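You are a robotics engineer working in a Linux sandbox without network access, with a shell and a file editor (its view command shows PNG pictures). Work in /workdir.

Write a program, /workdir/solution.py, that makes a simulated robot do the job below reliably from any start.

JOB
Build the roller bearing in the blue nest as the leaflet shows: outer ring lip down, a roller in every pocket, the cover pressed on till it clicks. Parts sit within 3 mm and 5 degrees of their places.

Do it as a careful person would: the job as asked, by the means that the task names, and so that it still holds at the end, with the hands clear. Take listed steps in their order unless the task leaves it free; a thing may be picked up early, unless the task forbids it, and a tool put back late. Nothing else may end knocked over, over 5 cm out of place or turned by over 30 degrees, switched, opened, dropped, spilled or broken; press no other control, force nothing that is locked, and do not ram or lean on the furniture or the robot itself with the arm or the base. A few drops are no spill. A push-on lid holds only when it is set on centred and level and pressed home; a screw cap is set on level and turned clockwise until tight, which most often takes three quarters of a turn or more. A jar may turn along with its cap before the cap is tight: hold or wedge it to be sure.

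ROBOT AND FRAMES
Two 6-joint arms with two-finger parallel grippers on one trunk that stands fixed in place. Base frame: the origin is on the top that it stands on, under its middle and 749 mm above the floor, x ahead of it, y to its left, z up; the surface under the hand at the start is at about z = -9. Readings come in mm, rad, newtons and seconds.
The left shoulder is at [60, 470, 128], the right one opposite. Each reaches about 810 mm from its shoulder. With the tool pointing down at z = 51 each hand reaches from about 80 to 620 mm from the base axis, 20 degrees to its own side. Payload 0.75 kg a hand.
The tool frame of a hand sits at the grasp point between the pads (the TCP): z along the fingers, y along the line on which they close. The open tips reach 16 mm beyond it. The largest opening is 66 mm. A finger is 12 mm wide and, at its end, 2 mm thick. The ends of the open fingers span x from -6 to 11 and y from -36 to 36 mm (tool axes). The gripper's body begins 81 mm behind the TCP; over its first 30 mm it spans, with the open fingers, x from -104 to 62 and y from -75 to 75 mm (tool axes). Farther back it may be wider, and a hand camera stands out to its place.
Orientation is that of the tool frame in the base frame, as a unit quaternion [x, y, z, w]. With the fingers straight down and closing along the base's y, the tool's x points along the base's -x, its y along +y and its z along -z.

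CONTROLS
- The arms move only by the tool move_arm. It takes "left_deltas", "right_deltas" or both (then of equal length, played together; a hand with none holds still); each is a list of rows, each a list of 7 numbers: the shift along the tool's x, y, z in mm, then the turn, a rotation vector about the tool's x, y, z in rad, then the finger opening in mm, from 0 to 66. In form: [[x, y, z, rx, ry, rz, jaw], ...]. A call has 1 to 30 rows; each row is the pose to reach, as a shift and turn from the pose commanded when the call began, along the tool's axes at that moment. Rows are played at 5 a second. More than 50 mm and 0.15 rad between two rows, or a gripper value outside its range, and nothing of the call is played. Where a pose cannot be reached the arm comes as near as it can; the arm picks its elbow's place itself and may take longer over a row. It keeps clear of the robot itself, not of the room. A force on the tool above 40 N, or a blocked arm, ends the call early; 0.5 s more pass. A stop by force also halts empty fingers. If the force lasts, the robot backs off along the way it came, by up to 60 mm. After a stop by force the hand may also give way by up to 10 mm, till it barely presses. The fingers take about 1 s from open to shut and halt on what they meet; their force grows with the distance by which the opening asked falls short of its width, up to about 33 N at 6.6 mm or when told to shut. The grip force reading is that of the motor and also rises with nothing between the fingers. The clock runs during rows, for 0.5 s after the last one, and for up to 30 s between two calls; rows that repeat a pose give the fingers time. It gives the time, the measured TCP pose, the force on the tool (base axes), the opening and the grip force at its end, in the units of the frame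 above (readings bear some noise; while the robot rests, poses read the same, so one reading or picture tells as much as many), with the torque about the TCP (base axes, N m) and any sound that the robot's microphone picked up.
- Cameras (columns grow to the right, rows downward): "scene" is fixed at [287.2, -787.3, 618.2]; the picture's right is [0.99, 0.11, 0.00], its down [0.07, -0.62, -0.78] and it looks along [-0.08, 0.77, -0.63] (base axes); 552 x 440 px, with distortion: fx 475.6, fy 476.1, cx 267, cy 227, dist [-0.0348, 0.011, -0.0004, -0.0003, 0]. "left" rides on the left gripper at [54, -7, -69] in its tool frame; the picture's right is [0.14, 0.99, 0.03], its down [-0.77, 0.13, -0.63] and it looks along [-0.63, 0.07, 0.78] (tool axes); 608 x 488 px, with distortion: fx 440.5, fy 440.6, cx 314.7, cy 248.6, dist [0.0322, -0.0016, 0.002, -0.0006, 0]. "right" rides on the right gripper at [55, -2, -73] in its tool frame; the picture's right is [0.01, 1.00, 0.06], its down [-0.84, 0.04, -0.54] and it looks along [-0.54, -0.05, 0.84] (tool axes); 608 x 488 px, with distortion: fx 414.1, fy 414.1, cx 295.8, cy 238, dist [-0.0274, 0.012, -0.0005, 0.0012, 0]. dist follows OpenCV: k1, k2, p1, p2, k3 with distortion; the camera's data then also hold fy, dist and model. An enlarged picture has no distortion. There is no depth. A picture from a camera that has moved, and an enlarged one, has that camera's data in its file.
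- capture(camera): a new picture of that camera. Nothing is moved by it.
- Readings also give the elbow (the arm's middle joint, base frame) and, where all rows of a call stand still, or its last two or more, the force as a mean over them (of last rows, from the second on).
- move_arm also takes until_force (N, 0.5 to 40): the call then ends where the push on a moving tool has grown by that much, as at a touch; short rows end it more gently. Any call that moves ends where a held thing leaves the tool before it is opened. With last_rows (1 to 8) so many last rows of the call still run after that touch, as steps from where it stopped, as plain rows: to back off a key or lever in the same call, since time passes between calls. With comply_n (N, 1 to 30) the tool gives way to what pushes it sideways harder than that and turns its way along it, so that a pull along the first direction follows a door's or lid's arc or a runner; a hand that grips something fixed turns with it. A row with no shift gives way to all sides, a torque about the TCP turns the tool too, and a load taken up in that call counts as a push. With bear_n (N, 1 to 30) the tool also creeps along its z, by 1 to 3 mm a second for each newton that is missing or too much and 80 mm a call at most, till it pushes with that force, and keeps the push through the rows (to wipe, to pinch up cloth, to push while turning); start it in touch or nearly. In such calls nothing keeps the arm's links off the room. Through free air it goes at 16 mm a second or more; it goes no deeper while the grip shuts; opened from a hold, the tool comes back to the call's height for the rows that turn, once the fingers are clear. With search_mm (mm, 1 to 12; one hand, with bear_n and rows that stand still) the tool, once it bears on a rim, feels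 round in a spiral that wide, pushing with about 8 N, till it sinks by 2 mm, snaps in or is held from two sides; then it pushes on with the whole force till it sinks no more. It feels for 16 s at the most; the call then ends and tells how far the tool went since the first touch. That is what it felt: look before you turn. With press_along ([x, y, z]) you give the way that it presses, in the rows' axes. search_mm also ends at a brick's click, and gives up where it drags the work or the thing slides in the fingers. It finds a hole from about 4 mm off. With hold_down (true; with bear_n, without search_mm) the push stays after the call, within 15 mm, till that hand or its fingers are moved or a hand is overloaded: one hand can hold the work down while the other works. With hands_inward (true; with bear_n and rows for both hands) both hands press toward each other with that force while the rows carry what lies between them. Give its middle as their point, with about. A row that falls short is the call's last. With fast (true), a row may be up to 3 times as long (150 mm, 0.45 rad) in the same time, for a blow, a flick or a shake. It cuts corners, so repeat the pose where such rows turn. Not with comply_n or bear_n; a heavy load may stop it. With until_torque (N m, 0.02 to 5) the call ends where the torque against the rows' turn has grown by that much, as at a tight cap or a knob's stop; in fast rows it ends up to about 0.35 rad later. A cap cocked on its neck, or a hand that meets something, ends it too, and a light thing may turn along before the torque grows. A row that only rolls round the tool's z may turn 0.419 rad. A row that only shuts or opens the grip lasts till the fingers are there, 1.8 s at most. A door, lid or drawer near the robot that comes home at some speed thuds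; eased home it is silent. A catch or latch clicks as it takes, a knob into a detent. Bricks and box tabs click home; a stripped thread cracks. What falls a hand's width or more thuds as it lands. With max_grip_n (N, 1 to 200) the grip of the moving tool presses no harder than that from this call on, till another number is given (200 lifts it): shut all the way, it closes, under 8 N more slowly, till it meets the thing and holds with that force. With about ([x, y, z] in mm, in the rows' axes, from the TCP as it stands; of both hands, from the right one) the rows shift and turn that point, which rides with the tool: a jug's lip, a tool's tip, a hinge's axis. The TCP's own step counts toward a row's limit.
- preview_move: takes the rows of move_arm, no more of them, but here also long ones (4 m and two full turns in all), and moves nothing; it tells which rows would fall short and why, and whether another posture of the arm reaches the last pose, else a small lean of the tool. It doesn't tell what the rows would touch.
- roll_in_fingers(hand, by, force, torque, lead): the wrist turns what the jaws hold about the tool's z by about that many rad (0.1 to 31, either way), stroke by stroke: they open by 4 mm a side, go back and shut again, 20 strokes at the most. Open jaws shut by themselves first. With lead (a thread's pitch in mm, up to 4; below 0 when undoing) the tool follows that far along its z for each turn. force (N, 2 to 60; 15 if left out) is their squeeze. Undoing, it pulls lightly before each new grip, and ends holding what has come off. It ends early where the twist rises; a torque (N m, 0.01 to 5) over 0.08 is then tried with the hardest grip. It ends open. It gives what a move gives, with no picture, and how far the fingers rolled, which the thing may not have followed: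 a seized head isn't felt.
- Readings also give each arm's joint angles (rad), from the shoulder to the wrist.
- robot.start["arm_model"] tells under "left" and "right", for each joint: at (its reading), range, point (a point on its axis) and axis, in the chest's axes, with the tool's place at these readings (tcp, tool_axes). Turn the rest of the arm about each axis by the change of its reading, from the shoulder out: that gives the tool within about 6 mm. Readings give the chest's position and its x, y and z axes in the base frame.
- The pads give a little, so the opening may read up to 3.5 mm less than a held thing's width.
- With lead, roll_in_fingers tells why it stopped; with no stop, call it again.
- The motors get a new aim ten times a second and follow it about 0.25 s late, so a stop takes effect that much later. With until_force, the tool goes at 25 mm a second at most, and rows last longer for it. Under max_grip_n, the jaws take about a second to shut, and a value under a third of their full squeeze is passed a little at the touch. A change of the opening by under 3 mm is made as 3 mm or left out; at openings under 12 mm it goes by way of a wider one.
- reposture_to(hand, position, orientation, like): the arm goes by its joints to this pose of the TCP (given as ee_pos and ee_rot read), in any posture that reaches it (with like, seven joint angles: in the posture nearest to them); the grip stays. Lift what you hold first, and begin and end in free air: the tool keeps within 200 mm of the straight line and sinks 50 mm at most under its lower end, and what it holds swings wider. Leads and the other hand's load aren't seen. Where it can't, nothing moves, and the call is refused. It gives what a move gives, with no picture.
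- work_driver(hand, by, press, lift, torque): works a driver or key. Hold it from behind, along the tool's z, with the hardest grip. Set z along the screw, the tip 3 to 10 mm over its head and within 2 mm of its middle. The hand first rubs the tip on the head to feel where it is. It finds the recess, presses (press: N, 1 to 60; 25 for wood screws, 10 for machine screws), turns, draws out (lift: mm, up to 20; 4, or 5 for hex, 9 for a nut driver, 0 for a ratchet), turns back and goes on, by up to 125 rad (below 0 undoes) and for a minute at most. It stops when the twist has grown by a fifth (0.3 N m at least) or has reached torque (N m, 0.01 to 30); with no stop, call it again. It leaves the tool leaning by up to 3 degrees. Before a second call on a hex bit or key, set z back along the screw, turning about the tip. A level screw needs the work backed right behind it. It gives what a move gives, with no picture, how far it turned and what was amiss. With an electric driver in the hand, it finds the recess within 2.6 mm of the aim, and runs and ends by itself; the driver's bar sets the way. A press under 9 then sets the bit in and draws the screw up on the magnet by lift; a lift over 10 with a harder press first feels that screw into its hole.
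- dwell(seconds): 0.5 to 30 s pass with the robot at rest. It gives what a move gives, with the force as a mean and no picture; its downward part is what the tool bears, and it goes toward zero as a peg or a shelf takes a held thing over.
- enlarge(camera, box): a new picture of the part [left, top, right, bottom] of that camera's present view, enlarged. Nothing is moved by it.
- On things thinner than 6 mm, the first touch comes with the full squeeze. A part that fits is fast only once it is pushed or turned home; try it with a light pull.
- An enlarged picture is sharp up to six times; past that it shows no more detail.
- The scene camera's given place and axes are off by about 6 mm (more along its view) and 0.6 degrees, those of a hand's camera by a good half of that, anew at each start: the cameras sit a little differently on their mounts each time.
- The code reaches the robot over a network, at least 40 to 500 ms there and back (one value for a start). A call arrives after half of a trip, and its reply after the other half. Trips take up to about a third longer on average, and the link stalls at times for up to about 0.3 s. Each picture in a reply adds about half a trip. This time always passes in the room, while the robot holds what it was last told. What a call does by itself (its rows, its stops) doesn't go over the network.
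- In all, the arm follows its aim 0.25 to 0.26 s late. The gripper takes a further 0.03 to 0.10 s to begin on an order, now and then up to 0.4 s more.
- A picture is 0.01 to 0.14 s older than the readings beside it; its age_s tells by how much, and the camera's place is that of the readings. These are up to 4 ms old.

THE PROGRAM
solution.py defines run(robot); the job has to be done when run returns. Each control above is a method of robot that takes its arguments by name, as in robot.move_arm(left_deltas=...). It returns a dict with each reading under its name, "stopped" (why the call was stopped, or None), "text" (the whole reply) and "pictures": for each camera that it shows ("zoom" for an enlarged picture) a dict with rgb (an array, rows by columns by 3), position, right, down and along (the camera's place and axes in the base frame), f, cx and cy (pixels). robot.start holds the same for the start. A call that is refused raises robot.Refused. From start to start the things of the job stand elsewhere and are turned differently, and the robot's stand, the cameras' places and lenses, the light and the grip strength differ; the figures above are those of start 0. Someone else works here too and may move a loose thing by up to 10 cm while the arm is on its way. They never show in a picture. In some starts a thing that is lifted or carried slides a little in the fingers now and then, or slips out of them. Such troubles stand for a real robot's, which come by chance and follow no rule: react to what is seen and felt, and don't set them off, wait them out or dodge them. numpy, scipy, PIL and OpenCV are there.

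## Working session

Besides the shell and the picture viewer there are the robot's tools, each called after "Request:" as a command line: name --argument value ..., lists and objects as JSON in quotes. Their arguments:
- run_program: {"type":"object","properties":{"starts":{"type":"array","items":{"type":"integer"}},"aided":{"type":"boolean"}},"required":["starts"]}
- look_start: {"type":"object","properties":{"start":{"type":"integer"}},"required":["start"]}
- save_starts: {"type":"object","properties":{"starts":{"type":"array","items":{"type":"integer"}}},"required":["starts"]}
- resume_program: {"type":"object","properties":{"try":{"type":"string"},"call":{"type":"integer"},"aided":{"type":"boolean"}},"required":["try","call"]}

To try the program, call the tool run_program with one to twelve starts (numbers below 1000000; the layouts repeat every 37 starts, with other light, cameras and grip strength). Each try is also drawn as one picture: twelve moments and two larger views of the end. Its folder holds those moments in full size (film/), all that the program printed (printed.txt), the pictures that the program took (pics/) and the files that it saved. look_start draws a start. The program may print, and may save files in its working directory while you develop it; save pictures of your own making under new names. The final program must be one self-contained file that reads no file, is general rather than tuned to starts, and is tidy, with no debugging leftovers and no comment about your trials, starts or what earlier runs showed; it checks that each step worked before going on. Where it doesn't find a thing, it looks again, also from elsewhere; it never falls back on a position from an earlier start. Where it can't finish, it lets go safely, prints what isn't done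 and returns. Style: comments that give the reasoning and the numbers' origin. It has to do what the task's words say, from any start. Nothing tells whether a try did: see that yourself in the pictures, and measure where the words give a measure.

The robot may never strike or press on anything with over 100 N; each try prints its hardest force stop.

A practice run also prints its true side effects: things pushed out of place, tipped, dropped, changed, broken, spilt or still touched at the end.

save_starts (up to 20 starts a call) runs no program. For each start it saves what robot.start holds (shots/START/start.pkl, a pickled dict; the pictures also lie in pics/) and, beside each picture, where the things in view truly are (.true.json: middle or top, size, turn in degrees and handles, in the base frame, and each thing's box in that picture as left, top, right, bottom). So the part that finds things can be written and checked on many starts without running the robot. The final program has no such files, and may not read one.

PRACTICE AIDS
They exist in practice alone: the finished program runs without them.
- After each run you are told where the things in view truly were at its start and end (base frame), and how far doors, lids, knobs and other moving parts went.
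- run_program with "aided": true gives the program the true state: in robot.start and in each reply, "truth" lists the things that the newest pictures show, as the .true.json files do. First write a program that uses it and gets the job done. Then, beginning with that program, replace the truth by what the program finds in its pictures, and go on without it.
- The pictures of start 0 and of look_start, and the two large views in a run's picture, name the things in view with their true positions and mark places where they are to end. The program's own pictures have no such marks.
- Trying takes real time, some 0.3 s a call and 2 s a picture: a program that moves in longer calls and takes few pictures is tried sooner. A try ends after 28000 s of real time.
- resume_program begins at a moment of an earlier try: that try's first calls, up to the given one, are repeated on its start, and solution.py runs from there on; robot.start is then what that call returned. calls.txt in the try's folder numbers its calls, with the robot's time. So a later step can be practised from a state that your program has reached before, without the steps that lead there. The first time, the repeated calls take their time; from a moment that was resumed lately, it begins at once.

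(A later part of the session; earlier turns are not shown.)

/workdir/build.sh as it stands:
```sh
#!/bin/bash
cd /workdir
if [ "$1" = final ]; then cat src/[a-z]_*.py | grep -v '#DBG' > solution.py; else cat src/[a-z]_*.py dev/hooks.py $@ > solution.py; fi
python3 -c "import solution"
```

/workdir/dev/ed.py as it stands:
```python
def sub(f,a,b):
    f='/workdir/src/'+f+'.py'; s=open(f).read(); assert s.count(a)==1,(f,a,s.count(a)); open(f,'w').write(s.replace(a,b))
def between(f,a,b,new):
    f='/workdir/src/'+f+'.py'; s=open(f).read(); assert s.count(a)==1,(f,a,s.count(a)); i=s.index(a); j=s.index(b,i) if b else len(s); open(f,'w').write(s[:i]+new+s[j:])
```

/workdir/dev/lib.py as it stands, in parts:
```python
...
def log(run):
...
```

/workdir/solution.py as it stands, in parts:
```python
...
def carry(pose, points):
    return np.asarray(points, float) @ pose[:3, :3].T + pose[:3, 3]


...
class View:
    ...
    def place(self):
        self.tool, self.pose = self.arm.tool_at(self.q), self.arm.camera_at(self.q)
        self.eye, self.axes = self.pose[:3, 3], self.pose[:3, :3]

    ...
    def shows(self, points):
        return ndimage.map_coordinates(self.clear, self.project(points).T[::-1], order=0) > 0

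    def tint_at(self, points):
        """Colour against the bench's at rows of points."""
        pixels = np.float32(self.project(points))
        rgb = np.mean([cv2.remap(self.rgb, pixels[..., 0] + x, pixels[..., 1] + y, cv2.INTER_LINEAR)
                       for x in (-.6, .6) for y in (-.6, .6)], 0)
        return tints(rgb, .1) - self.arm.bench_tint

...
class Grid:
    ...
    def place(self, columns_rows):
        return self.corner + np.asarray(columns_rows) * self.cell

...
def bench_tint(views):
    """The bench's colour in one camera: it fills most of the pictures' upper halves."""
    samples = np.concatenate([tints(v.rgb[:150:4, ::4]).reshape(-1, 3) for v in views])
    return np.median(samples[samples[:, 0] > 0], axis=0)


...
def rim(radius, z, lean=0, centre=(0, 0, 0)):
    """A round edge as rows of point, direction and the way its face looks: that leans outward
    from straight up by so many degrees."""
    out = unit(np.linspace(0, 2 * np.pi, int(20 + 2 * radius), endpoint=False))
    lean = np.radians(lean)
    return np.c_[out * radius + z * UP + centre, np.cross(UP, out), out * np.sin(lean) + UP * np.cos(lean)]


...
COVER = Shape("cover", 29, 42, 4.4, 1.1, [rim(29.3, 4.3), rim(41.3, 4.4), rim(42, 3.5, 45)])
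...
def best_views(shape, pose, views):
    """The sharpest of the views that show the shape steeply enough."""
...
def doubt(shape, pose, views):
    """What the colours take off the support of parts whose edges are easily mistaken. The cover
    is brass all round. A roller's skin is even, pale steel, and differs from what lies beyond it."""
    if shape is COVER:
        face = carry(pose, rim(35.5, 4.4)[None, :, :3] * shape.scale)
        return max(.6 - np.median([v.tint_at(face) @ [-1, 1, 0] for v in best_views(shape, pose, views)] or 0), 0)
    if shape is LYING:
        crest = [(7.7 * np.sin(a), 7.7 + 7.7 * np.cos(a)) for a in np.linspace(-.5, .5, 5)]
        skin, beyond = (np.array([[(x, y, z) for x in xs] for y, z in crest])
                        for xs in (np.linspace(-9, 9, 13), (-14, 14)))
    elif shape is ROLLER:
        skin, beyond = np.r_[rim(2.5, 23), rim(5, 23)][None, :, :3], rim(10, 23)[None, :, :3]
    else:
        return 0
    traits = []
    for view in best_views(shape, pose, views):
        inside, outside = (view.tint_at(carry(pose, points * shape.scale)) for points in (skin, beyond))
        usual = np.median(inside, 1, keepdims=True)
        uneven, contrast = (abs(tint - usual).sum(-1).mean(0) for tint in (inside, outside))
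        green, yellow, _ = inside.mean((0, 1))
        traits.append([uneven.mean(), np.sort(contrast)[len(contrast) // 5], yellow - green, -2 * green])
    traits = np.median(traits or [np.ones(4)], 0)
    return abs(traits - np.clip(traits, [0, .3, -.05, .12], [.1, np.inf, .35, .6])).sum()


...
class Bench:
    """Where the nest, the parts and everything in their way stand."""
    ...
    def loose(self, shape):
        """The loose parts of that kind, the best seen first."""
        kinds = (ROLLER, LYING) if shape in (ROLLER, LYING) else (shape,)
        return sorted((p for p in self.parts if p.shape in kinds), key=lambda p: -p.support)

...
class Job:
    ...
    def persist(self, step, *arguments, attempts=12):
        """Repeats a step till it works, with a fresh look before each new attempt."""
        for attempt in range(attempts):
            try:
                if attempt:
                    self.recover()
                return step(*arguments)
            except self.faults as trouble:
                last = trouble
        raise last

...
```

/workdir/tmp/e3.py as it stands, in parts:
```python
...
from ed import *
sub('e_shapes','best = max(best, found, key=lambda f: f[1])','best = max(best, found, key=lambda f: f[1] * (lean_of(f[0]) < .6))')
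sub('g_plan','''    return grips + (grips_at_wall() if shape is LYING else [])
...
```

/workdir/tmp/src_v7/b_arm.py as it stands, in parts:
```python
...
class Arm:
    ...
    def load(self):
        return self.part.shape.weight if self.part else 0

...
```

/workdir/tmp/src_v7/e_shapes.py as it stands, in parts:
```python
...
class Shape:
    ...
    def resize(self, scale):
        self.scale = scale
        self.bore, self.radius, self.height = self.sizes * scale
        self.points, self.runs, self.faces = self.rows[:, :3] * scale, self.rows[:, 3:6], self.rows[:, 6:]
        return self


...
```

```bash
cd /workdir && python3 - <<'E'
import pickle,numpy as np
np.set_printoptions(suppress=True,linewidth=200,precision=2)
R=pickle.load(open('/workdir/tmp/brass.pkl','rb'))
for lim in (180,200,210):
  for kind in('rest','seat','none'):
    X=[];F=[]
    for k,r,n,t,b,sh,s in R:
        if k!=kind: continue
        ok=(t[:,2]+b[2]<np.log(lim))&sh
        X.append(np.median((t[:,1]-t[:,0])[ok])); F.append(ok.mean())
    X=np.sort(X); print(lim,kind,X[:5],X[-3:],'least share',np.sort(F)[:3])
E
```

```text
180 rest [0.78 0.87 0.89 0.93 0.95] [1.44 1.62 1.97] least share [0.16 0.19 0.33]
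180 seat [0.77 0.77 0.81 0.86 0.86] [1.59 1.65 2.07] least share [0.42 0.44 0.45]
180 none [0.11 0.13 0.13 0.15 0.15] [0.37 0.38 0.39] least share [0.95 0.95 0.95]
200 rest [0.78 0.85 0.88 0.93 0.94] [1.44 1.62 1.97] least share [0.3  0.31 0.35]
200 seat [0.77 0.77 0.81 0.86 0.86] [1.59 1.65 2.07] least share [0.46 0.46 0.47]
200 none [0.11 0.13 0.13 0.15 0.15] [0.37 0.39 0.39] least share [0.96 0.96 0.96]
210 rest [0.78 0.85 0.88 0.92 0.93] [1.44 1.62 1.97] least share [0.35 0.36 0.37]
210 seat [0.77 0.77 0.8  0.86 0.86] [1.59 1.65 2.07] least share [0.47 0.48 0.48]
210 none [0.11 0.13 0.13 0.15 0.15] [0.37 0.39 0.39] least share [0.97 0.97 0.97]
```

```bash
cd /workdir && cp solution.py tmp/solution_v7.py && python3 - <<'E'
import sys; sys.path[:0]=['dev']
from ed import *
sub('e_shapes','''        face = carry(pose, rim(35.5, 4.4)[None, :, :3] * shape.scale)
        return max(.6 - np.median([v.tint_at(face) @ [-1, 1, 0] for v in best_views(shape, pose, views)] or 0), 0)
''','''        face, brass = carry(pose, rim(35.5, 4.4)[:, :3] * shape.scale), []
        for view in best_views(shape, pose, views):
            green, yellow, light = view.tint_at(face[None])[0].T
            # Glare washes the colour out as it nears the brightest value, which is 220 or more.
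            brass += list((yellow - green)[view.shows(face) & (light + view.arm.bench_tint[2] < np.log(200))])
        # Brass gives over 0.75, the cage with its rollers under 0.4.
        return max(.6 - np.median(brass or 0), 0)
''')
sub('h_job','''                last = trouble
''','''                print(f"A step failed: {trouble}.")
                last = trouble
''')
E
./build.sh final; md5sum solution.py; diff tmp/solution_v7.py solution.py; awk 'length>120' solution.py | wc -l
cat > tmp/brass3.py <<'E'
import sys,re,os; sys.path[:0]=['/workdir/dev']
from lib import *
# the survey's stock-taking on earlier tries: is the cover still found, and only it?
for run in ('035_start1013','029_start68','036_start1018','036_start1016','029_start42','034_start79'):
    D=log(run); V=[D['view'](n) for n in range(1,47)]
    for a in D['arms']: a.sample=V[-1]
    b=Bench(D['arms'],V)
    old=[l for l in open(f'/workdir/runs/{run}/notes.txt') if 'found cover' in l and l.startswith(' 46')]
    print(run,[(p.place.round(1),round(p.support,2)) for p in b.loose(COVER)],old)
E
time python3 tmp/brass3.py
```

```text
f7c2c351308fb73c7077ea61589970d5  solution.py
773,774c773,779
<         face = carry(pose, rim(35.5, 4.4)[None, :, :3] * shape.scale)
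<         return max(.6 - np.median([v.tint_at(face) @ [-1, 1, 0] for v in best_views(shape, pose, views)] or 0), 0)
---
>         face, brass = carry(pose, rim(35.5, 4.4)[:, :3] * shape.scale), []
>         for view in best_views(shape, pose, views):
>             green, yellow, light = view.tint_at(face[None])[0].T
>             # Glare washes the colour out as it nears the brightest value, which is 220 or more.
>             brass += list((yellow - green)[view.shows(face) & (light + view.arm.bench_tint[2] < np.log(200))])
>         # Brass gives over 0.75, the cage with its rollers under 0.4.
>         return max(.6 - np.median(brass or 0), 0)
1649a1655
>                 print(f"A step failed: {trouble}.")
0
035_start1013 [(array([359.5, 196.8,  12.8]), np.float64(0.83))] [' 46 found cover [359.5 196.8 12.8] 0.83\n']
029_start68 [(array([307.4, 276.4,  12.8]), np.float64(0.83))] [' 46 found cover [307.4 276.4 12.8] 0.83\n']
036_start1018 [(array([479.8, 378.9,  10.3]), np.float64(0.7))] [' 46 found cover [479.8 378.9 10.3] 0.70\n']
036_start1016 [(array([388.2, 329.6,  12.3]), np.float64(0.75))] [' 46 found cover [388.2 329.6 12.3] 0.75\n']
029_start42 [(array([455.8, 394.2,  12. ]), np.float64(0.82))] [' 46 found cover [455.8 394.2 12.0] 0.82\n']
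034_start79 [(array([455.6, 393.8,  10.9]), np.float64(0.8))] [' 46 found cover [455.6 393.8 10.9] 0.80\n']
real	3m28.627s
user	3m34.198s
sys	0m3.809s
```

Request:
run_program --starts '[2034,1013,1016]'

```text
start 2034: the program ran to its end; ended at 849 s after 499 calls; force stops 0; side effects: none; picture: runs/039_start2034/film.png
truly, at the start (base frame, mm): outer ring middle [190.0, 185.0, 8.0], turned -77.0 degrees; brass cage middle [132.0, 321.0, 6.0], turned 128.0 degrees; bearing roller middle [478.0, -207.0, 4.0], turned -52.0 degrees; bearing roller middle [475.0, -67.0, 4.0], turned -57.0 degrees; bearing roller middle [433.0, -44.0, 4.0], turned -162.0 degrees; bearing roller middle [283.0, -7.0, 16.0], turned -139.0 degrees; bearing roller middle [310.0, -191.0, 4.0], turned 32.0 degrees; bearing roller middle [371.0, 9.0, 4.0], turned -59.0 degrees; bearing roller middle [472.0, -343.0, 4.0], turned -136.0 degrees; bearing roller middle [210.0, 1.0, 16.0], turned -125.0 degrees; inner ring middle [427.0, 40.0, 8.0], turned 84.0 degrees; brass cage cover middle [316.0, 205.0, 7.0], turned 63.0 degrees; wooden rest middle [313.0, 206.0, -1.0], turned -115.0 degrees; roller holder middle [308.0, -319.0, 0.0], turned -85.0 degrees; leaflet middle [629.0, -102.0, 124.0], turned -80.0 degrees
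truly, at the end (base frame, mm): outer ring middle [275.0, -26.0, 20.0], turned -58.0 degrees; brass cage middle [275.0, -27.0, 18.0], turned 41.0 degrees; bearing roller middle [248.0, -50.0, 19.0], turned -54.0 degrees; bearing roller middle [310.0, -23.0, 19.0], turned 26.0 degrees; bearing roller middle [245.0, -9.0, 19.0], turned 20.0 degrees; bearing roller middle [240.0, -30.0, 19.0], turned 177.0 degrees; bearing roller middle [283.0, 8.0, 19.0], turned 37.0 degrees; bearing roller middle [302.0, -3.0, 19.0], turned 26.0 degrees; inner ring middle [275.0, -27.0, 20.0], turned 58.0 degrees; brass cage cover middle [275.0, -27.0, 34.0], turned 147.0 degrees; roller holder middle [308.0, -319.0, 0.0], turned -85.0 degrees; wooden rest middle [313.0, 206.0, -1.0], turned -116.0 degrees
A step failed: the roller slipped out of the fingers.
The bearing is built.

start 1013: the program ran to its end; ended at 802 s after 536 calls; force stops 0; side effects: none; picture: runs/039_start1013/film.png
truly, at the start (base frame, mm): outer ring middle [139.0, 70.0, 8.0], turned -86.0 degrees; brass cage middle [90.0, 244.0, 6.0], turned 35.0 degrees; bearing roller middle [302.0, -95.0, 5.0], turned 25.0 degrees; bearing roller middle [277.0, 19.0, 16.0], turned 68.0 degrees; bearing roller middle [139.0, -262.0, 5.0], turned -80.0 degrees; bearing roller middle [417.0, -136.0, 5.0], turned -25.0 degrees; bearing roller middle [454.0, -182.0, 5.0], turned -108.0 degrees; bearing roller middle [343.0, -79.0, 8.0], turned -152.0 degrees; bearing roller middle [234.0, -32.0, 16.0], turned -1.0 degrees; bearing roller middle [123.0, -193.0, 5.0], turned 16.0 degrees; bearing roller middle [233.0, -101.0, 5.0], turned -79.0 degrees; bearing roller middle [324.0,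 -427.0, 5.0], turned 10.0 degrees; inner ring middle [474.0, 42.0, 8.0], turned -120.0 degrees; brass cage cover middle [355.0, 200.0, 9.0], turned -141.0 degrees; wooden rest middle [357.0, 202.0, 0.0], turned -134.0 degrees; roller holder middle [290.0, -256.0, 1.0], turned -80.0 degrees
truly, at the end (base frame, mm): outer ring middle [297.0, 1.0, 20.0], turned -124.0 degrees; brass cage middle [296.0, 1.0, 17.0], turned 66.0 degrees; bearing roller middle [268.0, -16.0, 19.0], turned 73.0 degrees; bearing roller middle [310.0, 32.0, 19.0], turned -83.0 degrees; bearing roller middle [283.0, -30.0, 19.0], turned -80.0 degrees; bearing roller middle [263.0, 4.0, 19.0], turned 2.0 degrees; bearing roller middle [325.0, 18.0, 19.0], turned -80.0 degrees; bearing roller middle [330.0, -3.0, 19.0], turned 67.0 degrees; inner ring middle [297.0, 0.0, 20.0], turned -141.0 degrees; brass cage cover middle [296.0, 1.0, 32.0], turned -54.0 degrees; roller holder middle [290.0, -256.0, 1.0], turned -80.0 degrees; wooden rest middle [358.0, 201.0, 0.0], turned -134.0 degrees
A step failed: the outer ring is not where it was seen.
The bearing is built.

start 1016: the program ran to its end; ended at 922 s after 543 calls; force stops 0; side effects: none; picture: runs/039_start1016/film.png
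truly, at the start (base frame, mm): outer ring middle [182.0, 225.0, 10.0], turned -114.0 degrees; brass cage middle [446.0, -86.0, 8.0], turned -2.0 degrees; bearing roller middle [124.0, -239.0, 6.0], turned -163.0 degrees; bearing roller middle [317.0, -87.0, 6.0], turned 71.0 degrees; bearing roller middle [428.0, -176.0, 6.0], turned -53.0 degrees; bearing roller middle [191.0, -156.0, 6.0], turned -137.0 degrees; bearing roller middle [170.0, -277.0, 6.0], turned 19.0 degrees; bearing roller middle [292.0, -28.0, 18.0], turned -58.0 degrees; bearing roller middle [278.0, 20.0, 18.0], turned -32.0 degrees; bearing roller middle [291.0, 145.0, 6.0], turned 42.0 degrees; bearing roller middle [387.0, -20.0, 2.0], turned 84.0 degrees; bearing roller middle [401.0, -237.0, 6.0], turned 112.0 degrees; inner ring middle [140.0, 33.0, 10.0], turned -51.0 degrees; brass cage cover middle [389.0, 328.0, 9.0], turned 129.0 degrees; roller holder middle [303.0, -240.0, 2.0], turned 95.0 degrees; wooden rest middle [384.0, 330.0, 1.0], turned -87.0 degrees
truly, at the end (base frame, mm): outer ring middle [294.0, 14.0, 22.0], turned -80.0 degrees; brass cage middle [294.0, 15.0, 20.0], turned 32.0 degrees; bearing roller middle [258.0, 17.0, 21.0], turned -174.0 degrees; bearing roller middle [330.0, 13.0, 21.0], turned 80.0 degrees; bearing roller middle [281.0, -19.0, 21.0], turned -46.0 degrees; bearing roller middle [264.0, -5.0, 21.0], turned -149.0 degrees; bearing roller middle [322.0, -9.0, 21.0], turned 26.0 degrees; bearing roller middle [285.0, 49.0, 21.0], turned -37.0 degrees; bearing roller middle [267.0, 38.0, 21.0], turned -21.0 degrees; bearing roller middle [307.0, 48.0, 21.0], turned 46.0 degrees; bearing roller middle [324.0, 34.0, 21.0], turned -44.0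 degrees; bearing roller middle [303.0, -20.0, 21.0], turned 148.0 degrees; inner ring middle [294.0, 15.0, 22.0], turned -24.0 degrees; brass cage cover middle [294.0, 15.0, 36.0], turned 109.0 degrees; wooden rest middle [383.0, 330.0, 1.0], turned -87.0 degrees; roller holder middle [303.0, -240.0, 2.0], turned 95.0 degrees
A step failed: the roller is not where it was seen.
The bearing is built.
```

Request:
run_program --starts '[2998,2999,3000,3001,3005,3006,3007,3008,3011,3012]'

```text
start 2998: the program ran to its end; ended at 758 s after 434 calls; force stops 0; side effects: none; picture: runs/040_start2998/film.png
truly, at the start (base frame, mm): 
truly, at the end (base frame, mm): 
The bearing is built.

start 2999: the program ran to its end; ended at 744 s after 475 calls; force stops 0; side effects: none; picture: runs/040_start2999/film.png
truly, at the start (base frame, mm): outer ring middle [84.0, 239.0, 13.0], turned -64.0 degrees; brass cage middle [401.0, 220.0, 11.0], turned 129.0 degrees; bearing roller middle [431.0, 6.0, 9.0], turned -119.0 degrees; bearing roller middle [447.0, -47.0, 9.0], turned -95.0 degrees; bearing roller middle [334.0, 174.0, 13.0], turned 46.0 degrees; bearing roller middle [347.0, -330.0, 9.0], turned -47.0 degrees; bearing roller middle [206.0, -18.0, 9.0], turned -44.0 degrees; bearing roller middle [403.0, 107.0, 9.0], turned -66.0 degrees; bearing roller middle [386.0, -8.0, 9.0], turned 44.0 degrees; bearing roller middle [181.0, -318.0, 9.0], turned -15.0 degrees; bearing roller middle [445.0, -188.0, 9.0], turned 127.0 degrees; bearing roller middle [201.0, -104.0, 9.0], turned -134.0 degrees; inner ring middle [370.0, 455.0, 13.0], turned -156.0 degrees; brass cage cover middle [421.0, 337.0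, 12.0], turned 139.0 degrees; roller holder middle [310.0, -153.0, 5.0], turned -88.0 degrees; wooden rest middle [419.0, 342.0, 4.0], turned -62.0 degrees
truly, at the end (base frame, mm): outer ring middle [290.0, 92.0, 24.0], turned -35.0 degrees; brass cage middle [290.0, 92.0, 22.0], turned 118.0 degrees; bearing roller middle [274.0, 122.0, 23.0], turned -124.0 degrees; bearing roller middle [267.0, 68.0, 23.0], turned -83.0 degrees; bearing roller middle [323.0, 97.0, 23.0], turned 39.0 degrees; bearing roller middle [306.0, 62.0, 23.0], turned -18.0 degrees; bearing roller middle [295.0, 125.0, 23.0], turned -31.0 degrees; bearing roller middle [314.0, 116.0, 23.0], turned -74.0 degrees; bearing roller middle [260.0, 106.0, 23.0], turned 62.0 degrees; bearing roller middle [320.0, 77.0, 23.0], turned -8.0 degrees; bearing roller middle [285.0, 58.0, 23.0], turned 155.0 degrees; bearing roller middle [257.0, 86.0, 23.0], turned -115.0 degrees; inner ring middle [290.0, 92.0, 24.0], turned 151.0 degrees; brass cage cover middle [290.0, 92.0, 37.0], turned 131.0 degrees; wooden rest middle [418.0, 342.0, 4.0], turned -62.0 degrees; roller holder middle [310.0, -153.0, 5.0], turned -88.0 degrees
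A step failed: the roller is not where it was seen.
The bearing is built.

start 3000: the program ran to its end; ended at 821 s after 516 calls; force stops 0; side effects: none; picture: runs/040_start3000/film.png
truly, at the start (base frame, mm): outer ring middle [255.0, 355.0, 11.0], turned 107.0 degrees; brass cage middle [406.0, 148.0, 8.0], turned -60.0 degrees; bearing roller middle [135.0, -91.0, 7.0], turned -141.0 degrees; bearing roller middle [338.0, -221.0, 7.0], turned 151.0 degrees; bearing roller middle [352.0, -271.0, 7.0], turned 6.0 degrees; bearing roller middle [63.0, -71.0, 7.0], turned 20.0 degrees; bearing roller middle [366.0, -343.0, 7.0], turned -110.0 degrees; bearing roller middle [324.0, -51.0, 7.0], turned -72.0 degrees; bearing roller middle [292.0, 30.0, 18.0], turned -60.0 degrees; bearing roller middle [102.0, -6.0, 7.0], turned -51.0 degrees; bearing roller middle [90.0, 60.0, 7.0], turned 56.0 degrees; bearing roller middle [381.0, -29.0, 7.0], turned -110.0 degrees; inner ring middle [129.0, 248.0, 11.0], turned -106.0 degrees; brass cage cover middle [374.0, 244.0, 11.0], turned -58.0 degrees; roller holder middle [238.0, -190.0, 3.0], turned -89.0 degrees; wooden rest middle [376.0, 240.0, 2.0], turned -52.0 degrees
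truly, at the end (base frame, mm): outer ring middle [231.0, 66.0, 22.0], turned 83.0 degrees; brass cage middle [230.0, 67.0, 20.0], turned -74.0 degrees; bearing roller middle [258.0, 85.0, 21.0], turned -115.0 degrees; bearing roller middle [239.0, 33.0, 21.0], turned -174.0 degrees; bearing roller middle [218.0, 35.0, 21.0], turned 33.0 degrees; bearing roller middle [265.0, 65.0, 21.0], turned -84.0 degrees; bearing roller middle [257.0, 45.0, 21.0], turned -52.0 degrees; bearing roller middle [196.0, 68.0, 21.0], turned -50.0 degrees; bearing roller middle [221.0, 99.0, 21.0], turned -83.0 degrees; bearing roller middle [204.0, 87.0, 21.0], turned -177.0 degrees; bearing roller middle [242.0, 98.0, 21.0], turned 14.0 degrees; bearing roller middle [202.0, 48.0, 21.0], turned -102.0 degrees; inner ring middle [231.0, 66.0, 22.0], turned -93.0 degrees; brass cage cover middle [230.0, 67.0, 35.0], turned -86.0 degrees; wooden rest middle [377.0, 240.0, 2.0], turned -52.0 degrees; roller holder middle [238.0, -190.0, 3.0], turned -89.0 degrees
A step failed: the outer ring is not where it was seen.
The bearing is built.

start 3001: the program ran to its end; ended at 915 s after 495 calls; force stops 0; side effects: none; picture: runs/040_start3001/film.png
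truly, at the start (base frame, mm): outer ring middle [207.0, 107.0, 14.0], turned 78.0 degrees; brass cage middle [121.0, 266.0, 12.0], turned 95.0 degrees; bearing roller middle [173.0, 0.0, 10.0], turned -143.0 degrees; bearing roller middle [149.0, -364.0, 10.0], turned 83.0 degrees; bearing roller middle [180.0, -326.0, 10.0], turned 123.0 degrees; bearing roller middle [377.0, -23.0, 10.0], turned 112.0 degrees; bearing roller middle [400.0, -300.0, 10.0], turned -100.0 degrees; bearing roller middle [122.0, -126.0, 10.0], turned 94.0 degrees; bearing roller middle [389.0, -338.0, 10.0], turned 122.0 degrees; bearing roller middle [374.0, -169.0, 10.0], turned 123.0 degrees; bearing roller middle [392.0, -417.0, 10.0], turned 111.0 degrees; bearing roller middle [29.0, -183.0, 10.0], turned -108.0 degrees; inner ring middle [366.0, 52.0, 14.0], turned 116.0 degrees; brass cage cover middle [524.0, 156.0, 13.0], turned 107.0 degrees; roller holder middle [245.0, -302.0, 6.0], turned -92.0 degrees; leaflet middle [580.0, -254.0, 142.0], turned -105.0 degrees
truly, at the end (base frame, mm): outer ring middle [271.0, -69.0, 26.0], turned 118.0 degrees; brass cage middle [271.0, -68.0, 23.0], turned 136.0 degrees; bearing roller middle [305.0, -73.0, 25.0], turned -159.0 degrees; bearing roller middle [240.0, -85.0, 25.0], turned 100.0 degrees; bearing roller middle [301.0, -52.0, 25.0], turned -74.0 degrees; bearing roller middle [237.0, -64.0, 25.0], turned 144.0 degrees; inner ring middle [271.0, -69.0, 26.0], turned 107.0 degrees; brass cage cover middle [271.0, -68.0, 39.0], turned 84.0 degrees; roller holder middle [245.0, -302.0, 6.0], turned -92.0 degrees; leaflet middle [580.0, -254.0, 142.0], turned -105.0 degrees; wooden rest middle [529.0, 160.0, 5.0],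 turned -60.0 degrees
A step failed: the roller slipped out of the fingers.
The bearing is built.

start 3005: the program ran to its end; ended at 748 s after 465 calls; force stops 0; side effects: none; picture: runs/040_start3005/film.png
truly, at the start (base frame, mm): outer ring middle [384.0, 25.0, 14.0], turned 18.0 degrees; brass cage middle [205.0, 442.0, 12.0], turned 47.0 degrees; bearing roller middle [330.0, 199.0, 11.0], turned -156.0 degrees; bearing roller middle [285.0, -79.0, 11.0], turned 62.0 degrees; bearing roller middle [355.0, -154.0, 11.0], turned 21.0 degrees; bearing roller middle [457.0, -20.0, 11.0], turned -57.0 degrees; bearing roller middle [447.0, -271.0, 11.0], turned -19.0 degrees; bearing roller middle [24.0, -117.0, 11.0], turned 126.0 degrees; bearing roller middle [267.0, -365.0, 11.0], turned 97.0 degrees; bearing roller middle [115.0, -28.0, 11.0], turned 145.0 degrees; bearing roller middle [204.0, -90.0, 11.0], turned -23.0 degrees; bearing roller middle [130.0, -139.0, 11.0], turned 76.0 degrees; inner ring middle [207.0, 162.0, 14.0], turned -17.0 degrees; brass cage cover middle [348.0, 308.0, 13.0], turned -57.0 degrees; roller holder middle [266.0, -227.0, 7.0], turned -85.0 degrees; wooden rest middle [346.0, 309.0, 5.0], turned -67.0 degrees
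truly, at the end (base frame, mm): outer ring middle [247.0, 23.0, 25.0], turned -61.0 degrees; brass cage middle [247.0, 23.0, 23.0], turned 85.0 degrees; bearing roller middle [249.0, 56.0, 25.0], turned 174.0 degrees; bearing roller middle [277.0, 10.0, 25.0], turned 68.0 degrees; bearing roller middle [264.0, -6.0, 25.0], turned 45.0 degrees; bearing roller middle [225.0, -3.0, 25.0], turned -34.0 degrees; bearing roller middle [244.0, -11.0, 25.0], turned 24.0 degrees; bearing roller middle [269.0, 48.0, 25.0], turned 148.0 degrees; bearing roller middle [279.0, 30.0, 25.0], turned 144.0 degrees; bearing roller middle [230.0, 51.0, 25.0], turned 116.0 degrees; bearing roller middle [214.0, 15.0, 25.0], turned -31.0 degrees; bearing roller middle [216.0, 36.0, 25.0], turned 53.0 degrees; inner ring middle [247.0, 22.0, 25.0], turned -16.0 degrees; brass cage cover middle [247.0, 23.0, 38.0], turned -34.0 degrees; wooden rest middle [346.0, 309.0, 5.0], turned -67.0 degrees; roller holder middle [266.0, -227.0, 7.0], turned -85.0 degrees
The bearing is built.

start 3006: the program ran to its end; ended at 899 s after 508 calls; force stops 0; side effects: none; picture: runs/040_start3006/film.png
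truly, at the start (base frame, mm): outer ring middle [436.0, -16.0, 6.0], turned 14.0 degrees; brass cage middle [127.0, 149.0, 4.0], turned -78.0 degrees; bearing roller middle [420.0, 112.0, 2.0], turned 68.0 degrees; bearing roller middle [341.0, -47.0, 14.0], turned -134.0 degrees; bearing roller middle [471.0, -114.0, 2.0], turned -12.0 degrees; bearing roller middle [392.0, -164.0, 2.0], turned -109.0 degrees; bearing roller middle [401.0, -246.0, 2.0], turned 118.0 degrees; bearing roller middle [395.0, -317.0, 2.0], turned 14.0 degrees; bearing roller middle [378.0, -101.0, 2.0], turned -23.0 degrees; bearing roller middle [242.0, 55.0, 14.0], turned 72.0 degrees; bearing roller middle [189.0, -477.0, 2.0], turned -44.0 degrees; bearing roller middle [191.0, -63.0, 2.0], turned 44.0 degrees; inner ring middle [326.0, 188.0, 6.0], turned -30.0 degrees; brass cage cover middle [354.0, 335.0, 5.0], turned 78.0 degrees; roller holder middle [282.0, -257.0, -2.0], turned -96.0 degrees; wooden rest middle [355.0, 337.0, -3.0], turned -124.0 degrees
truly, at the end (base frame, mm): outer ring middle [288.0, 0.0, 18.0], turned -17.0 degrees; brass cage middle [289.0, 0.0, 16.0], turned 1.0 degrees; bearing roller middle [318.0, -20.0, 17.0], turned 17.0 degrees; bearing roller middle [299.0, 34.0, 17.0], turned -71.0 degrees; bearing roller middle [316.0, 21.0, 17.0], turned 133.0 degrees; bearing roller middle [253.0, -1.0, 17.0], turned 62.0 degrees; bearing roller middle [323.0, 1.0, 17.0], turned -23.0 degrees; bearing roller middle [259.0, 20.0, 17.0], turned 65.0 degrees; bearing roller middle [261.0, -21.0, 17.0], turned 113.0 degrees; bearing roller middle [300.0, -33.0, 17.0], turned 44.0 degrees; inner ring middle [288.0, 0.0, 18.0], turned -58.0 degrees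; brass cage cover middle [289.0, 0.0, 31.0], turned 23.0 degrees; wooden rest middle [355.0, 337.0, -3.0], turned -125.0 degrees; roller holder middle [282.0, -257.0, -2.0], turned -96.0 degrees
A step failed: the inner ring is not where it was seen.
The bearing is built.

start 3007: the program ran to its end; ended at 786 s after 471 calls; force stops 0; side effects: none; picture: runs/040_start3007/film.png
truly, at the start (base frame, mm): outer ring middle [189.0, 228.0, 9.0], turned -90.0 degrees; brass cage middle [421.0, 193.0, 7.0], turned 46.0 degrees; bearing roller middle [424.0, -189.0, 5.0], turned 104.0 degrees; bearing roller middle [467.0, 77.0, 5.0], turned -166.0 degrees; bearing roller middle [290.0, -39.0, 5.0], turned -144.0 degrees; bearing roller middle [383.0, -114.0, 5.0], turned -42.0 degrees; bearing roller middle [138.0, -23.0, 5.0], turned -66.0 degrees; bearing roller middle [404.0, 38.0, 5.0], turned -128.0 degrees; bearing roller middle [388.0, -385.0, 5.0], turned -70.0 degrees; bearing roller middle [493.0, -284.0, 5.0], turned -124.0 degrees; bearing roller middle [204.0, -157.0, 5.0], turned -83.0 degrees; inner ring middle [147.0, 355.0, 9.0], turned 72.0 degrees; brass cage cover middle [448.0, 325.0, 7.0], turned 89.0 degrees; roller holder middle [301.0, -207.0, 1.0], turned -89.0 degrees; wooden rest middle [450.0, 325.0, -1.0], turned -94.0 degrees; leaflet middle [627.0, 22.0, 135.0], turned -82.0 degrees
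truly, at the end (base frame, mm): outer ring middle [284.0, 43.0, 21.0], turned -89.0 degrees; brass cage middle [284.0, 43.0, 18.0], turned -3.0 degrees; bearing roller middle [272.0, 10.0, 20.0], turned 123.0 degrees; bearing roller middle [257.0, 65.0, 20.0], turned 164.0 degrees; bearing roller middle [297.0, 75.0, 20.0], turned -115.0 degrees; bearing roller middle [294.0, 9.0, 20.0], turned -30.0 degrees; bearing roller middle [275.0, 76.0, 20.0], turned -154.0 degrees; bearing roller middle [320.0, 40.0, 20.0], turned -13.0 degrees; bearing roller middle [314.0, 62.0, 20.0], turned 3.0 degrees; bearing roller middle [312.0, 20.0, 20.0], turned -78.0 degrees; inner ring middle [285.0, 43.0, 21.0], turned 150.0 degrees; brass cage cover middle [284.0, 43.0, 34.0], turned 124.0 degrees; wooden rest middle [450.0, 325.0, -1.0], turned -94.0 degrees; roller holder middle [301.0, -207.0, 1.0], turned -89.0 degrees
The bearing is built.

start 3008: the program ran to its end; ended at 1919 s after 1081 calls; force stops 0; side effects: none; picture: runs/040_start3008/film.png
truly, at the start (base frame, mm): outer ring middle [225.0, 304.0, 9.0], turned 38.0 degrees; brass cage middle [205.0, 139.0, 6.0], turned 119.0 degrees; bearing roller middle [270.0, 49.0, 5.0], turned -152.0 degrees; bearing roller middle [166.0, -70.0, 5.0], turned 106.0 degrees; bearing roller middle [428.0, -175.0, 5.0], turned -70.0 degrees; bearing roller middle [383.0, -340.0, 5.0], turned 70.0 degrees; bearing roller middle [408.0, -218.0, 5.0], turned 28.0 degrees; bearing roller middle [466.0, -246.0, 5.0], turned -125.0 degrees; bearing roller middle [321.0, -461.0, 5.0], turned 32.0 degrees; bearing roller middle [304.0, -65.0, 16.0], turned -43.0 degrees; bearing roller middle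 [206.0, -261.0, 5.0], turned 0.0 degrees; inner ring middle [434.0, 8.0, 9.0], turned 39.0 degrees; brass cage cover middle [379.0, 272.0, 8.0], turned -104.0 degrees; roller holder middle [278.0, -309.0, 1.0], turned -91.0 degrees; wooden rest middle [374.0, 273.0, -1.0], turned -96.0 degrees; leaflet middle [604.0, -138.0, 127.0], turned -92.0 degrees
truly, at the end (base frame, mm): outer ring middle [272.0, -59.0, 20.0], turned 53.0 degrees; brass cage middle [271.0, -61.0, 27.0], turned 151.0 degrees; bearing roller middle [270.0, 49.0, 5.0], turned -152.0 degrees; bearing roller middle [166.0, -70.0, 5.0], turned 106.0 degrees; bearing roller middle [428.0, -175.0, 5.0], turned -70.0 degrees; bearing roller middle [383.0, -340.0, 5.0], turned 70.0 degrees; bearing roller middle [408.0, -218.0, 5.0], turned 28.0 degrees; bearing roller middle [466.0, -246.0, 5.0], turned -125.0 degrees; bearing roller middle [321.0, -461.0, 5.0], turned 32.0 degrees; bearing roller middle [251.0, -35.0, 12.0], turned 153.0 degrees; bearing roller middle [206.0, -261.0, 5.0], turned 0.0 degrees; bearing roller middle [232.0, -481.0, 5.0], turned -53.0 degrees; inner ring middle [434.0, 8.0, 9.0], turned 39.0 degrees; brass cage cover middle [379.0, 272.0, 8.0], turned -104.0 degrees; roller holder middle [278.0, -309.0, 1.0], turned -91.0 degrees; wooden rest middle [374.0, 273.0, -1.0], turned -96.0 degrees
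A step failed: the roller is not where it was seen.
A step failed: the roller slipped out of the fingers.
A step failed: the cage is not in its seat.
A step failed: no loose cage was found.
A step failed: the cage slipped out of the fingers.
A step failed: the cage is not in its seat.
A step failed: no loose cage was found.
A step failed: no loose cage was found.
A step failed: no loose cage was found.
A step failed: no loose cage was found.
A step failed: the cage is not in its seat.
A step failed: no loose cage was found.
A step failed: no loose cage was found.
A step failed: no loose cage was found.
Stopped because no loose cage was found. Not done: 1 x cage, 10 x roller, 1 x cover, 1 x inner ring, the click.

start 3011: the program ran to its end; ended at 1039 s after 552 calls; force stops 0; side effects: none; picture: runs/040_start3011/film.png
truly, at the start (base frame, mm): outer ring middle [139.0, 70.0, 8.0], turned -86.0 degrees; bearing roller middle [302.0, -95.0, 5.0], turned 25.0 degrees; bearing roller middle [277.0, 19.0, 16.0], turned 68.0 degrees; bearing roller middle [139.0, -262.0, 5.0], turned -80.0 degrees; bearing roller middle [417.0, -136.0, 5.0], turned -25.0 degrees; bearing roller middle [454.0, -182.0, 5.0], turned -108.0 degrees; bearing roller middle [343.0, -79.0, 8.0], turned -152.0 degrees; bearing roller middle [234.0, -32.0, 16.0], turned -1.0 degrees; bearing roller middle [123.0, -193.0, 5.0], turned 16.0 degrees; bearing roller middle [233.0, -101.0, 5.0], turned -79.0 degrees; bearing roller middle [324.0, -427.0, 5.0], turned 10.0 degrees; inner ring middle [474.0, 42.0, 8.0], turned -120.0 degrees; brass cage cover middle [355.0, 200.0, 9.0], turned -141.0 degrees; wooden rest middle [357.0, 202.0, 0.0], turned -134.0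 degrees; roller holder middle [290.0, -256.0, 1.0], turned -80.0 degrees; leaflet middle [639.0, -18.0, 135.0], turned -91.0 degrees
truly, at the end (base frame, mm): outer ring middle [297.0, 1.0, 20.0], turned -12.0 degrees; brass cage middle [297.0, 1.0, 17.0], turned 62.0 degrees; bearing roller middle [330.0, -5.0, 19.0], turned 73.0 degrees; bearing roller middle [281.0, -29.0, 19.0], turned 2.0 degrees; bearing roller middle [267.0, -13.0, 19.0], turned -88.0 degrees; bearing roller middle [327.0, 16.0, 19.0], turned 62.0 degrees; inner ring middle [297.0, 2.0, 20.0], turned -140.0 degrees; brass cage cover middle [297.0, 1.0, 32.0], turned -57.0 degrees; roller holder middle [290.0, -256.0, 1.0], turned -80.0 degrees; wooden rest middle [358.0, 202.0, 0.0], turned -134.0 degrees
The bearing is built.

start 3012: the program ran to its end; ended at 811 s after 474 calls; force stops 0; side effects: none; picture: runs/040_start3012/film.png
truly, at the start (base frame, mm): outer ring middle [452.0, 201.0, 12.0], turned -32.0 degrees; brass cage middle [181.0, 180.0, 10.0], turned 14.0 degrees; bearing roller middle [450.0, -332.0, 8.0], turned 63.0 degrees; bearing roller middle [457.0, -179.0, 8.0], turned 4.0 degrees; bearing roller middle [443.0, -398.0, 8.0], turned -175.0 degrees; bearing roller middle [469.0, 55.0, 8.0], turned -11.0 degrees; bearing roller middle [487.0, -15.0, 8.0], turned -83.0 degrees; bearing roller middle [470.0, -57.0, 8.0], turned 14.0 degrees; bearing roller middle [397.0, 77.0, 8.0], turned 146.0 degrees; bearing roller middle [250.0, -391.0, 8.0], turned -52.0 degrees; bearing roller middle [417.0, -22.0, 8.0], turned 115.0 degrees; bearing roller middle [100.0, -45.0, 8.0], turned 178.0 degrees; inner ring middle [323.0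, 240.0, 12.0], turned 15.0 degrees; brass cage cover middle [357.0, 381.0, 10.0], turned -58.0 degrees; roller holder middle [298.0, -208.0, 4.0], turned -88.0 degrees; leaflet middle [636.0, 38.0, 132.0], turned -88.0 degrees
truly, at the end (base frame, mm): outer ring middle [287.0, 35.0, 23.0], turned -77.0 degrees; brass cage middle [287.0, 35.0, 21.0], turned 33.0 degrees; bearing roller middle [252.0, 37.0, 22.0], turned 115.0 degrees; bearing roller middle [296.0, 2.0, 22.0], turned 20.0 degrees; bearing roller middle [314.0, 13.0, 22.0], turned -117.0 degrees; bearing roller middle [260.0, 57.0, 22.0], turned -43.0 degrees; bearing roller middle [299.0, 68.0, 22.0], turned -82.0 degrees; bearing roller middle [274.0, 3.0, 22.0], turned 33.0 degrees; bearing roller middle [278.0, 69.0, 22.0], turned 145.0 degrees; bearing roller middle [321.0, 33.0, 22.0], turned -10.0 degrees; bearing roller middle [258.0, 16.0, 22.0], turned 128.0 degrees; bearing roller middle [316.0, 53.0, 22.0], turned -165.0 degrees; inner ring middle [287.0, 35.0, 23.0], turned 3.0 degrees; brass cage cover middle [287.0, 35.0, 36.0], turned -52.0 degrees; wooden rest middle [354.0, 384.0, 2.0], turned -52.0 degrees; roller holder middle [298.0, -208.0, 4.0], turned -88.0 degrees
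A step failed: the roller is not where it was seen.
The bearing is built.
```

```bash
cd /workdir && ls runs/040_start3008/pics/*.png | sed 's/.*\///' | sort -n | sed -n 48,130p | tr '\n' ' '; cat > tmp/seq.py <<'E'
import sys,glob,cv2,numpy as np
r=sys.argv[1]; a,b=int(sys.argv[2]),int(sys.argv[3]); n=int(sys.argv[4]) if len(sys.argv)>4 else 6
fs=sorted(glob.glob(f'runs/{r}/pics/*.png'),key=lambda f:int(f.split('/')[-1].split('_')[0]))[a:b]
w=1800//n; ims=[]
for f in fs:
    im=cv2.resize(cv2.imread(f),(w,w*4//5),interpolation=cv2.INTER_AREA); im=np.uint8(255*(im/255)**.7).copy()
    cv2.putText(im,f.split('/')[-1][:-4],(3,14),0,.5,(0,255,255)); ims.append(im)
ims+=[ims[0]*0]*(-len(ims)%n)
cv2.imwrite('tmp/m1.png',np.vstack([np.hstack(ims[i:i+n]) for i in range(0,len(ims),n)]))
E
python3 tmp/seq.py 040_start3008 49 79
```

```text
115_right.png 118_right.png 122_zoom.png 124_zoom.png 127_zoom.png 131_zoom.png 135_right.png 137_right.png 139_right.png 141_right.png 145_left.png 147_zoom.png 151_zoom.png 162_right.png 164_right.png 166_right.png 168_right.png 172_left.png 174_zoom.png 176_zoom.png 188_left.png 201_zoom.png 204_zoom.png 211_left.png 230_zoom.png 234_left.png 237_right.png 239_zoom.png 241_right.png 243_right.png 245_right.png 248_zoom.png 250_zoom.png 252_zoom.png 255_zoom.png 257_zoom.png 260_left.png 262_left.png 264_left.png 266_left.png 268_left.png 270_left.png 272_left.png 274_left.png 276_left.png 278_left.png 280_left.png 283_left.png 285_left.png 287_left.png 289_left.png 293_right.png 295_right.png 298_right.png 300_right.png 302_right.png 304_right.png 306_right.png 308_right.png 310_right.png 312_right.png 314_right.png 316_right.png 318_right.png 321_right.png 323_right.png 327_zoom.png 329_right.png 331_right.png 333_right.png 335_right.png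 337_right.png 340_zoom.png 343_zoom.png 345_zoom.png 347_zoom.png 350_zoom.png 354_zoom.png 365_right.png 367_zoom.png 369_right.png 371_right.png 374_zoom.png 
```

View /workdir/tmp/m1.png

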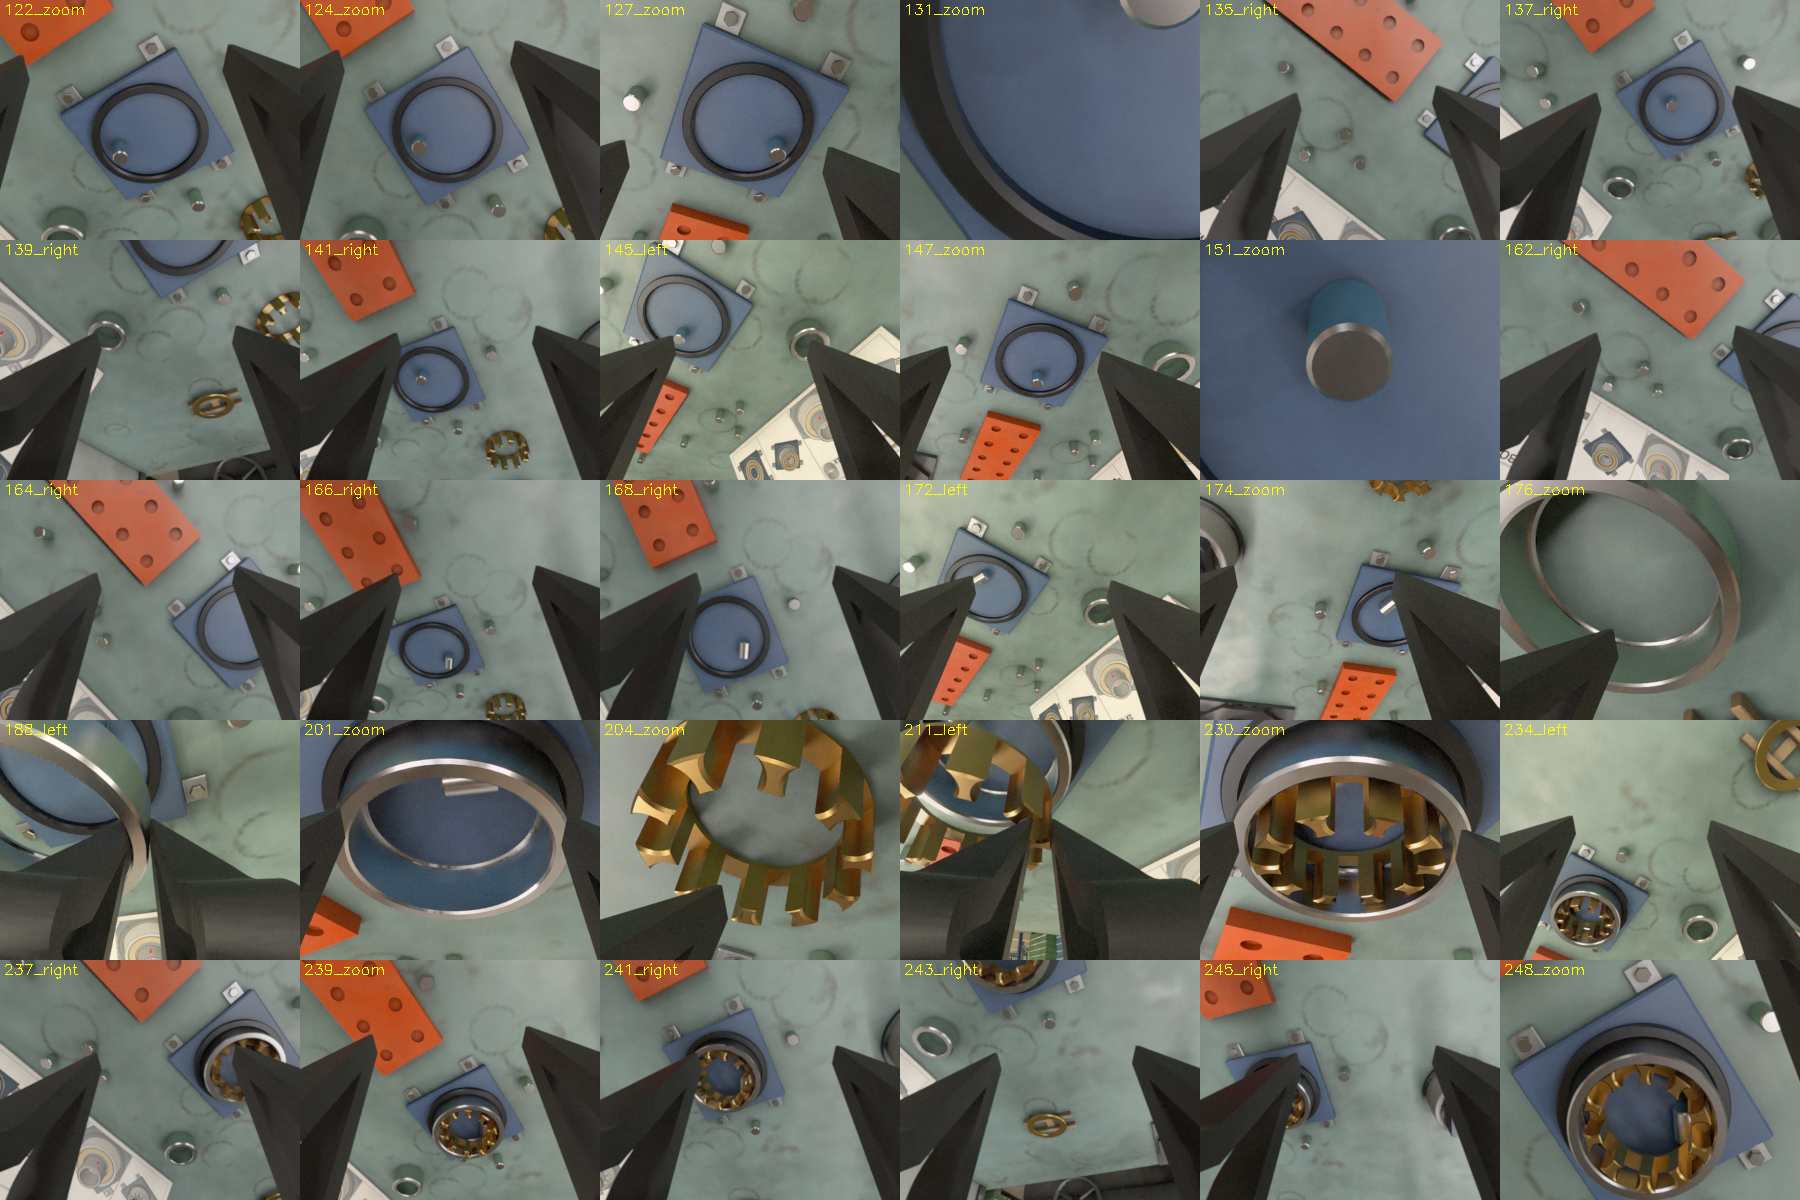

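Request:
save_starts --starts '[3008]'

```text
shots/3008: start.pkl, pics/000_scene.true.json, pics/000_right.true.json, pics/000_left.true.json
```

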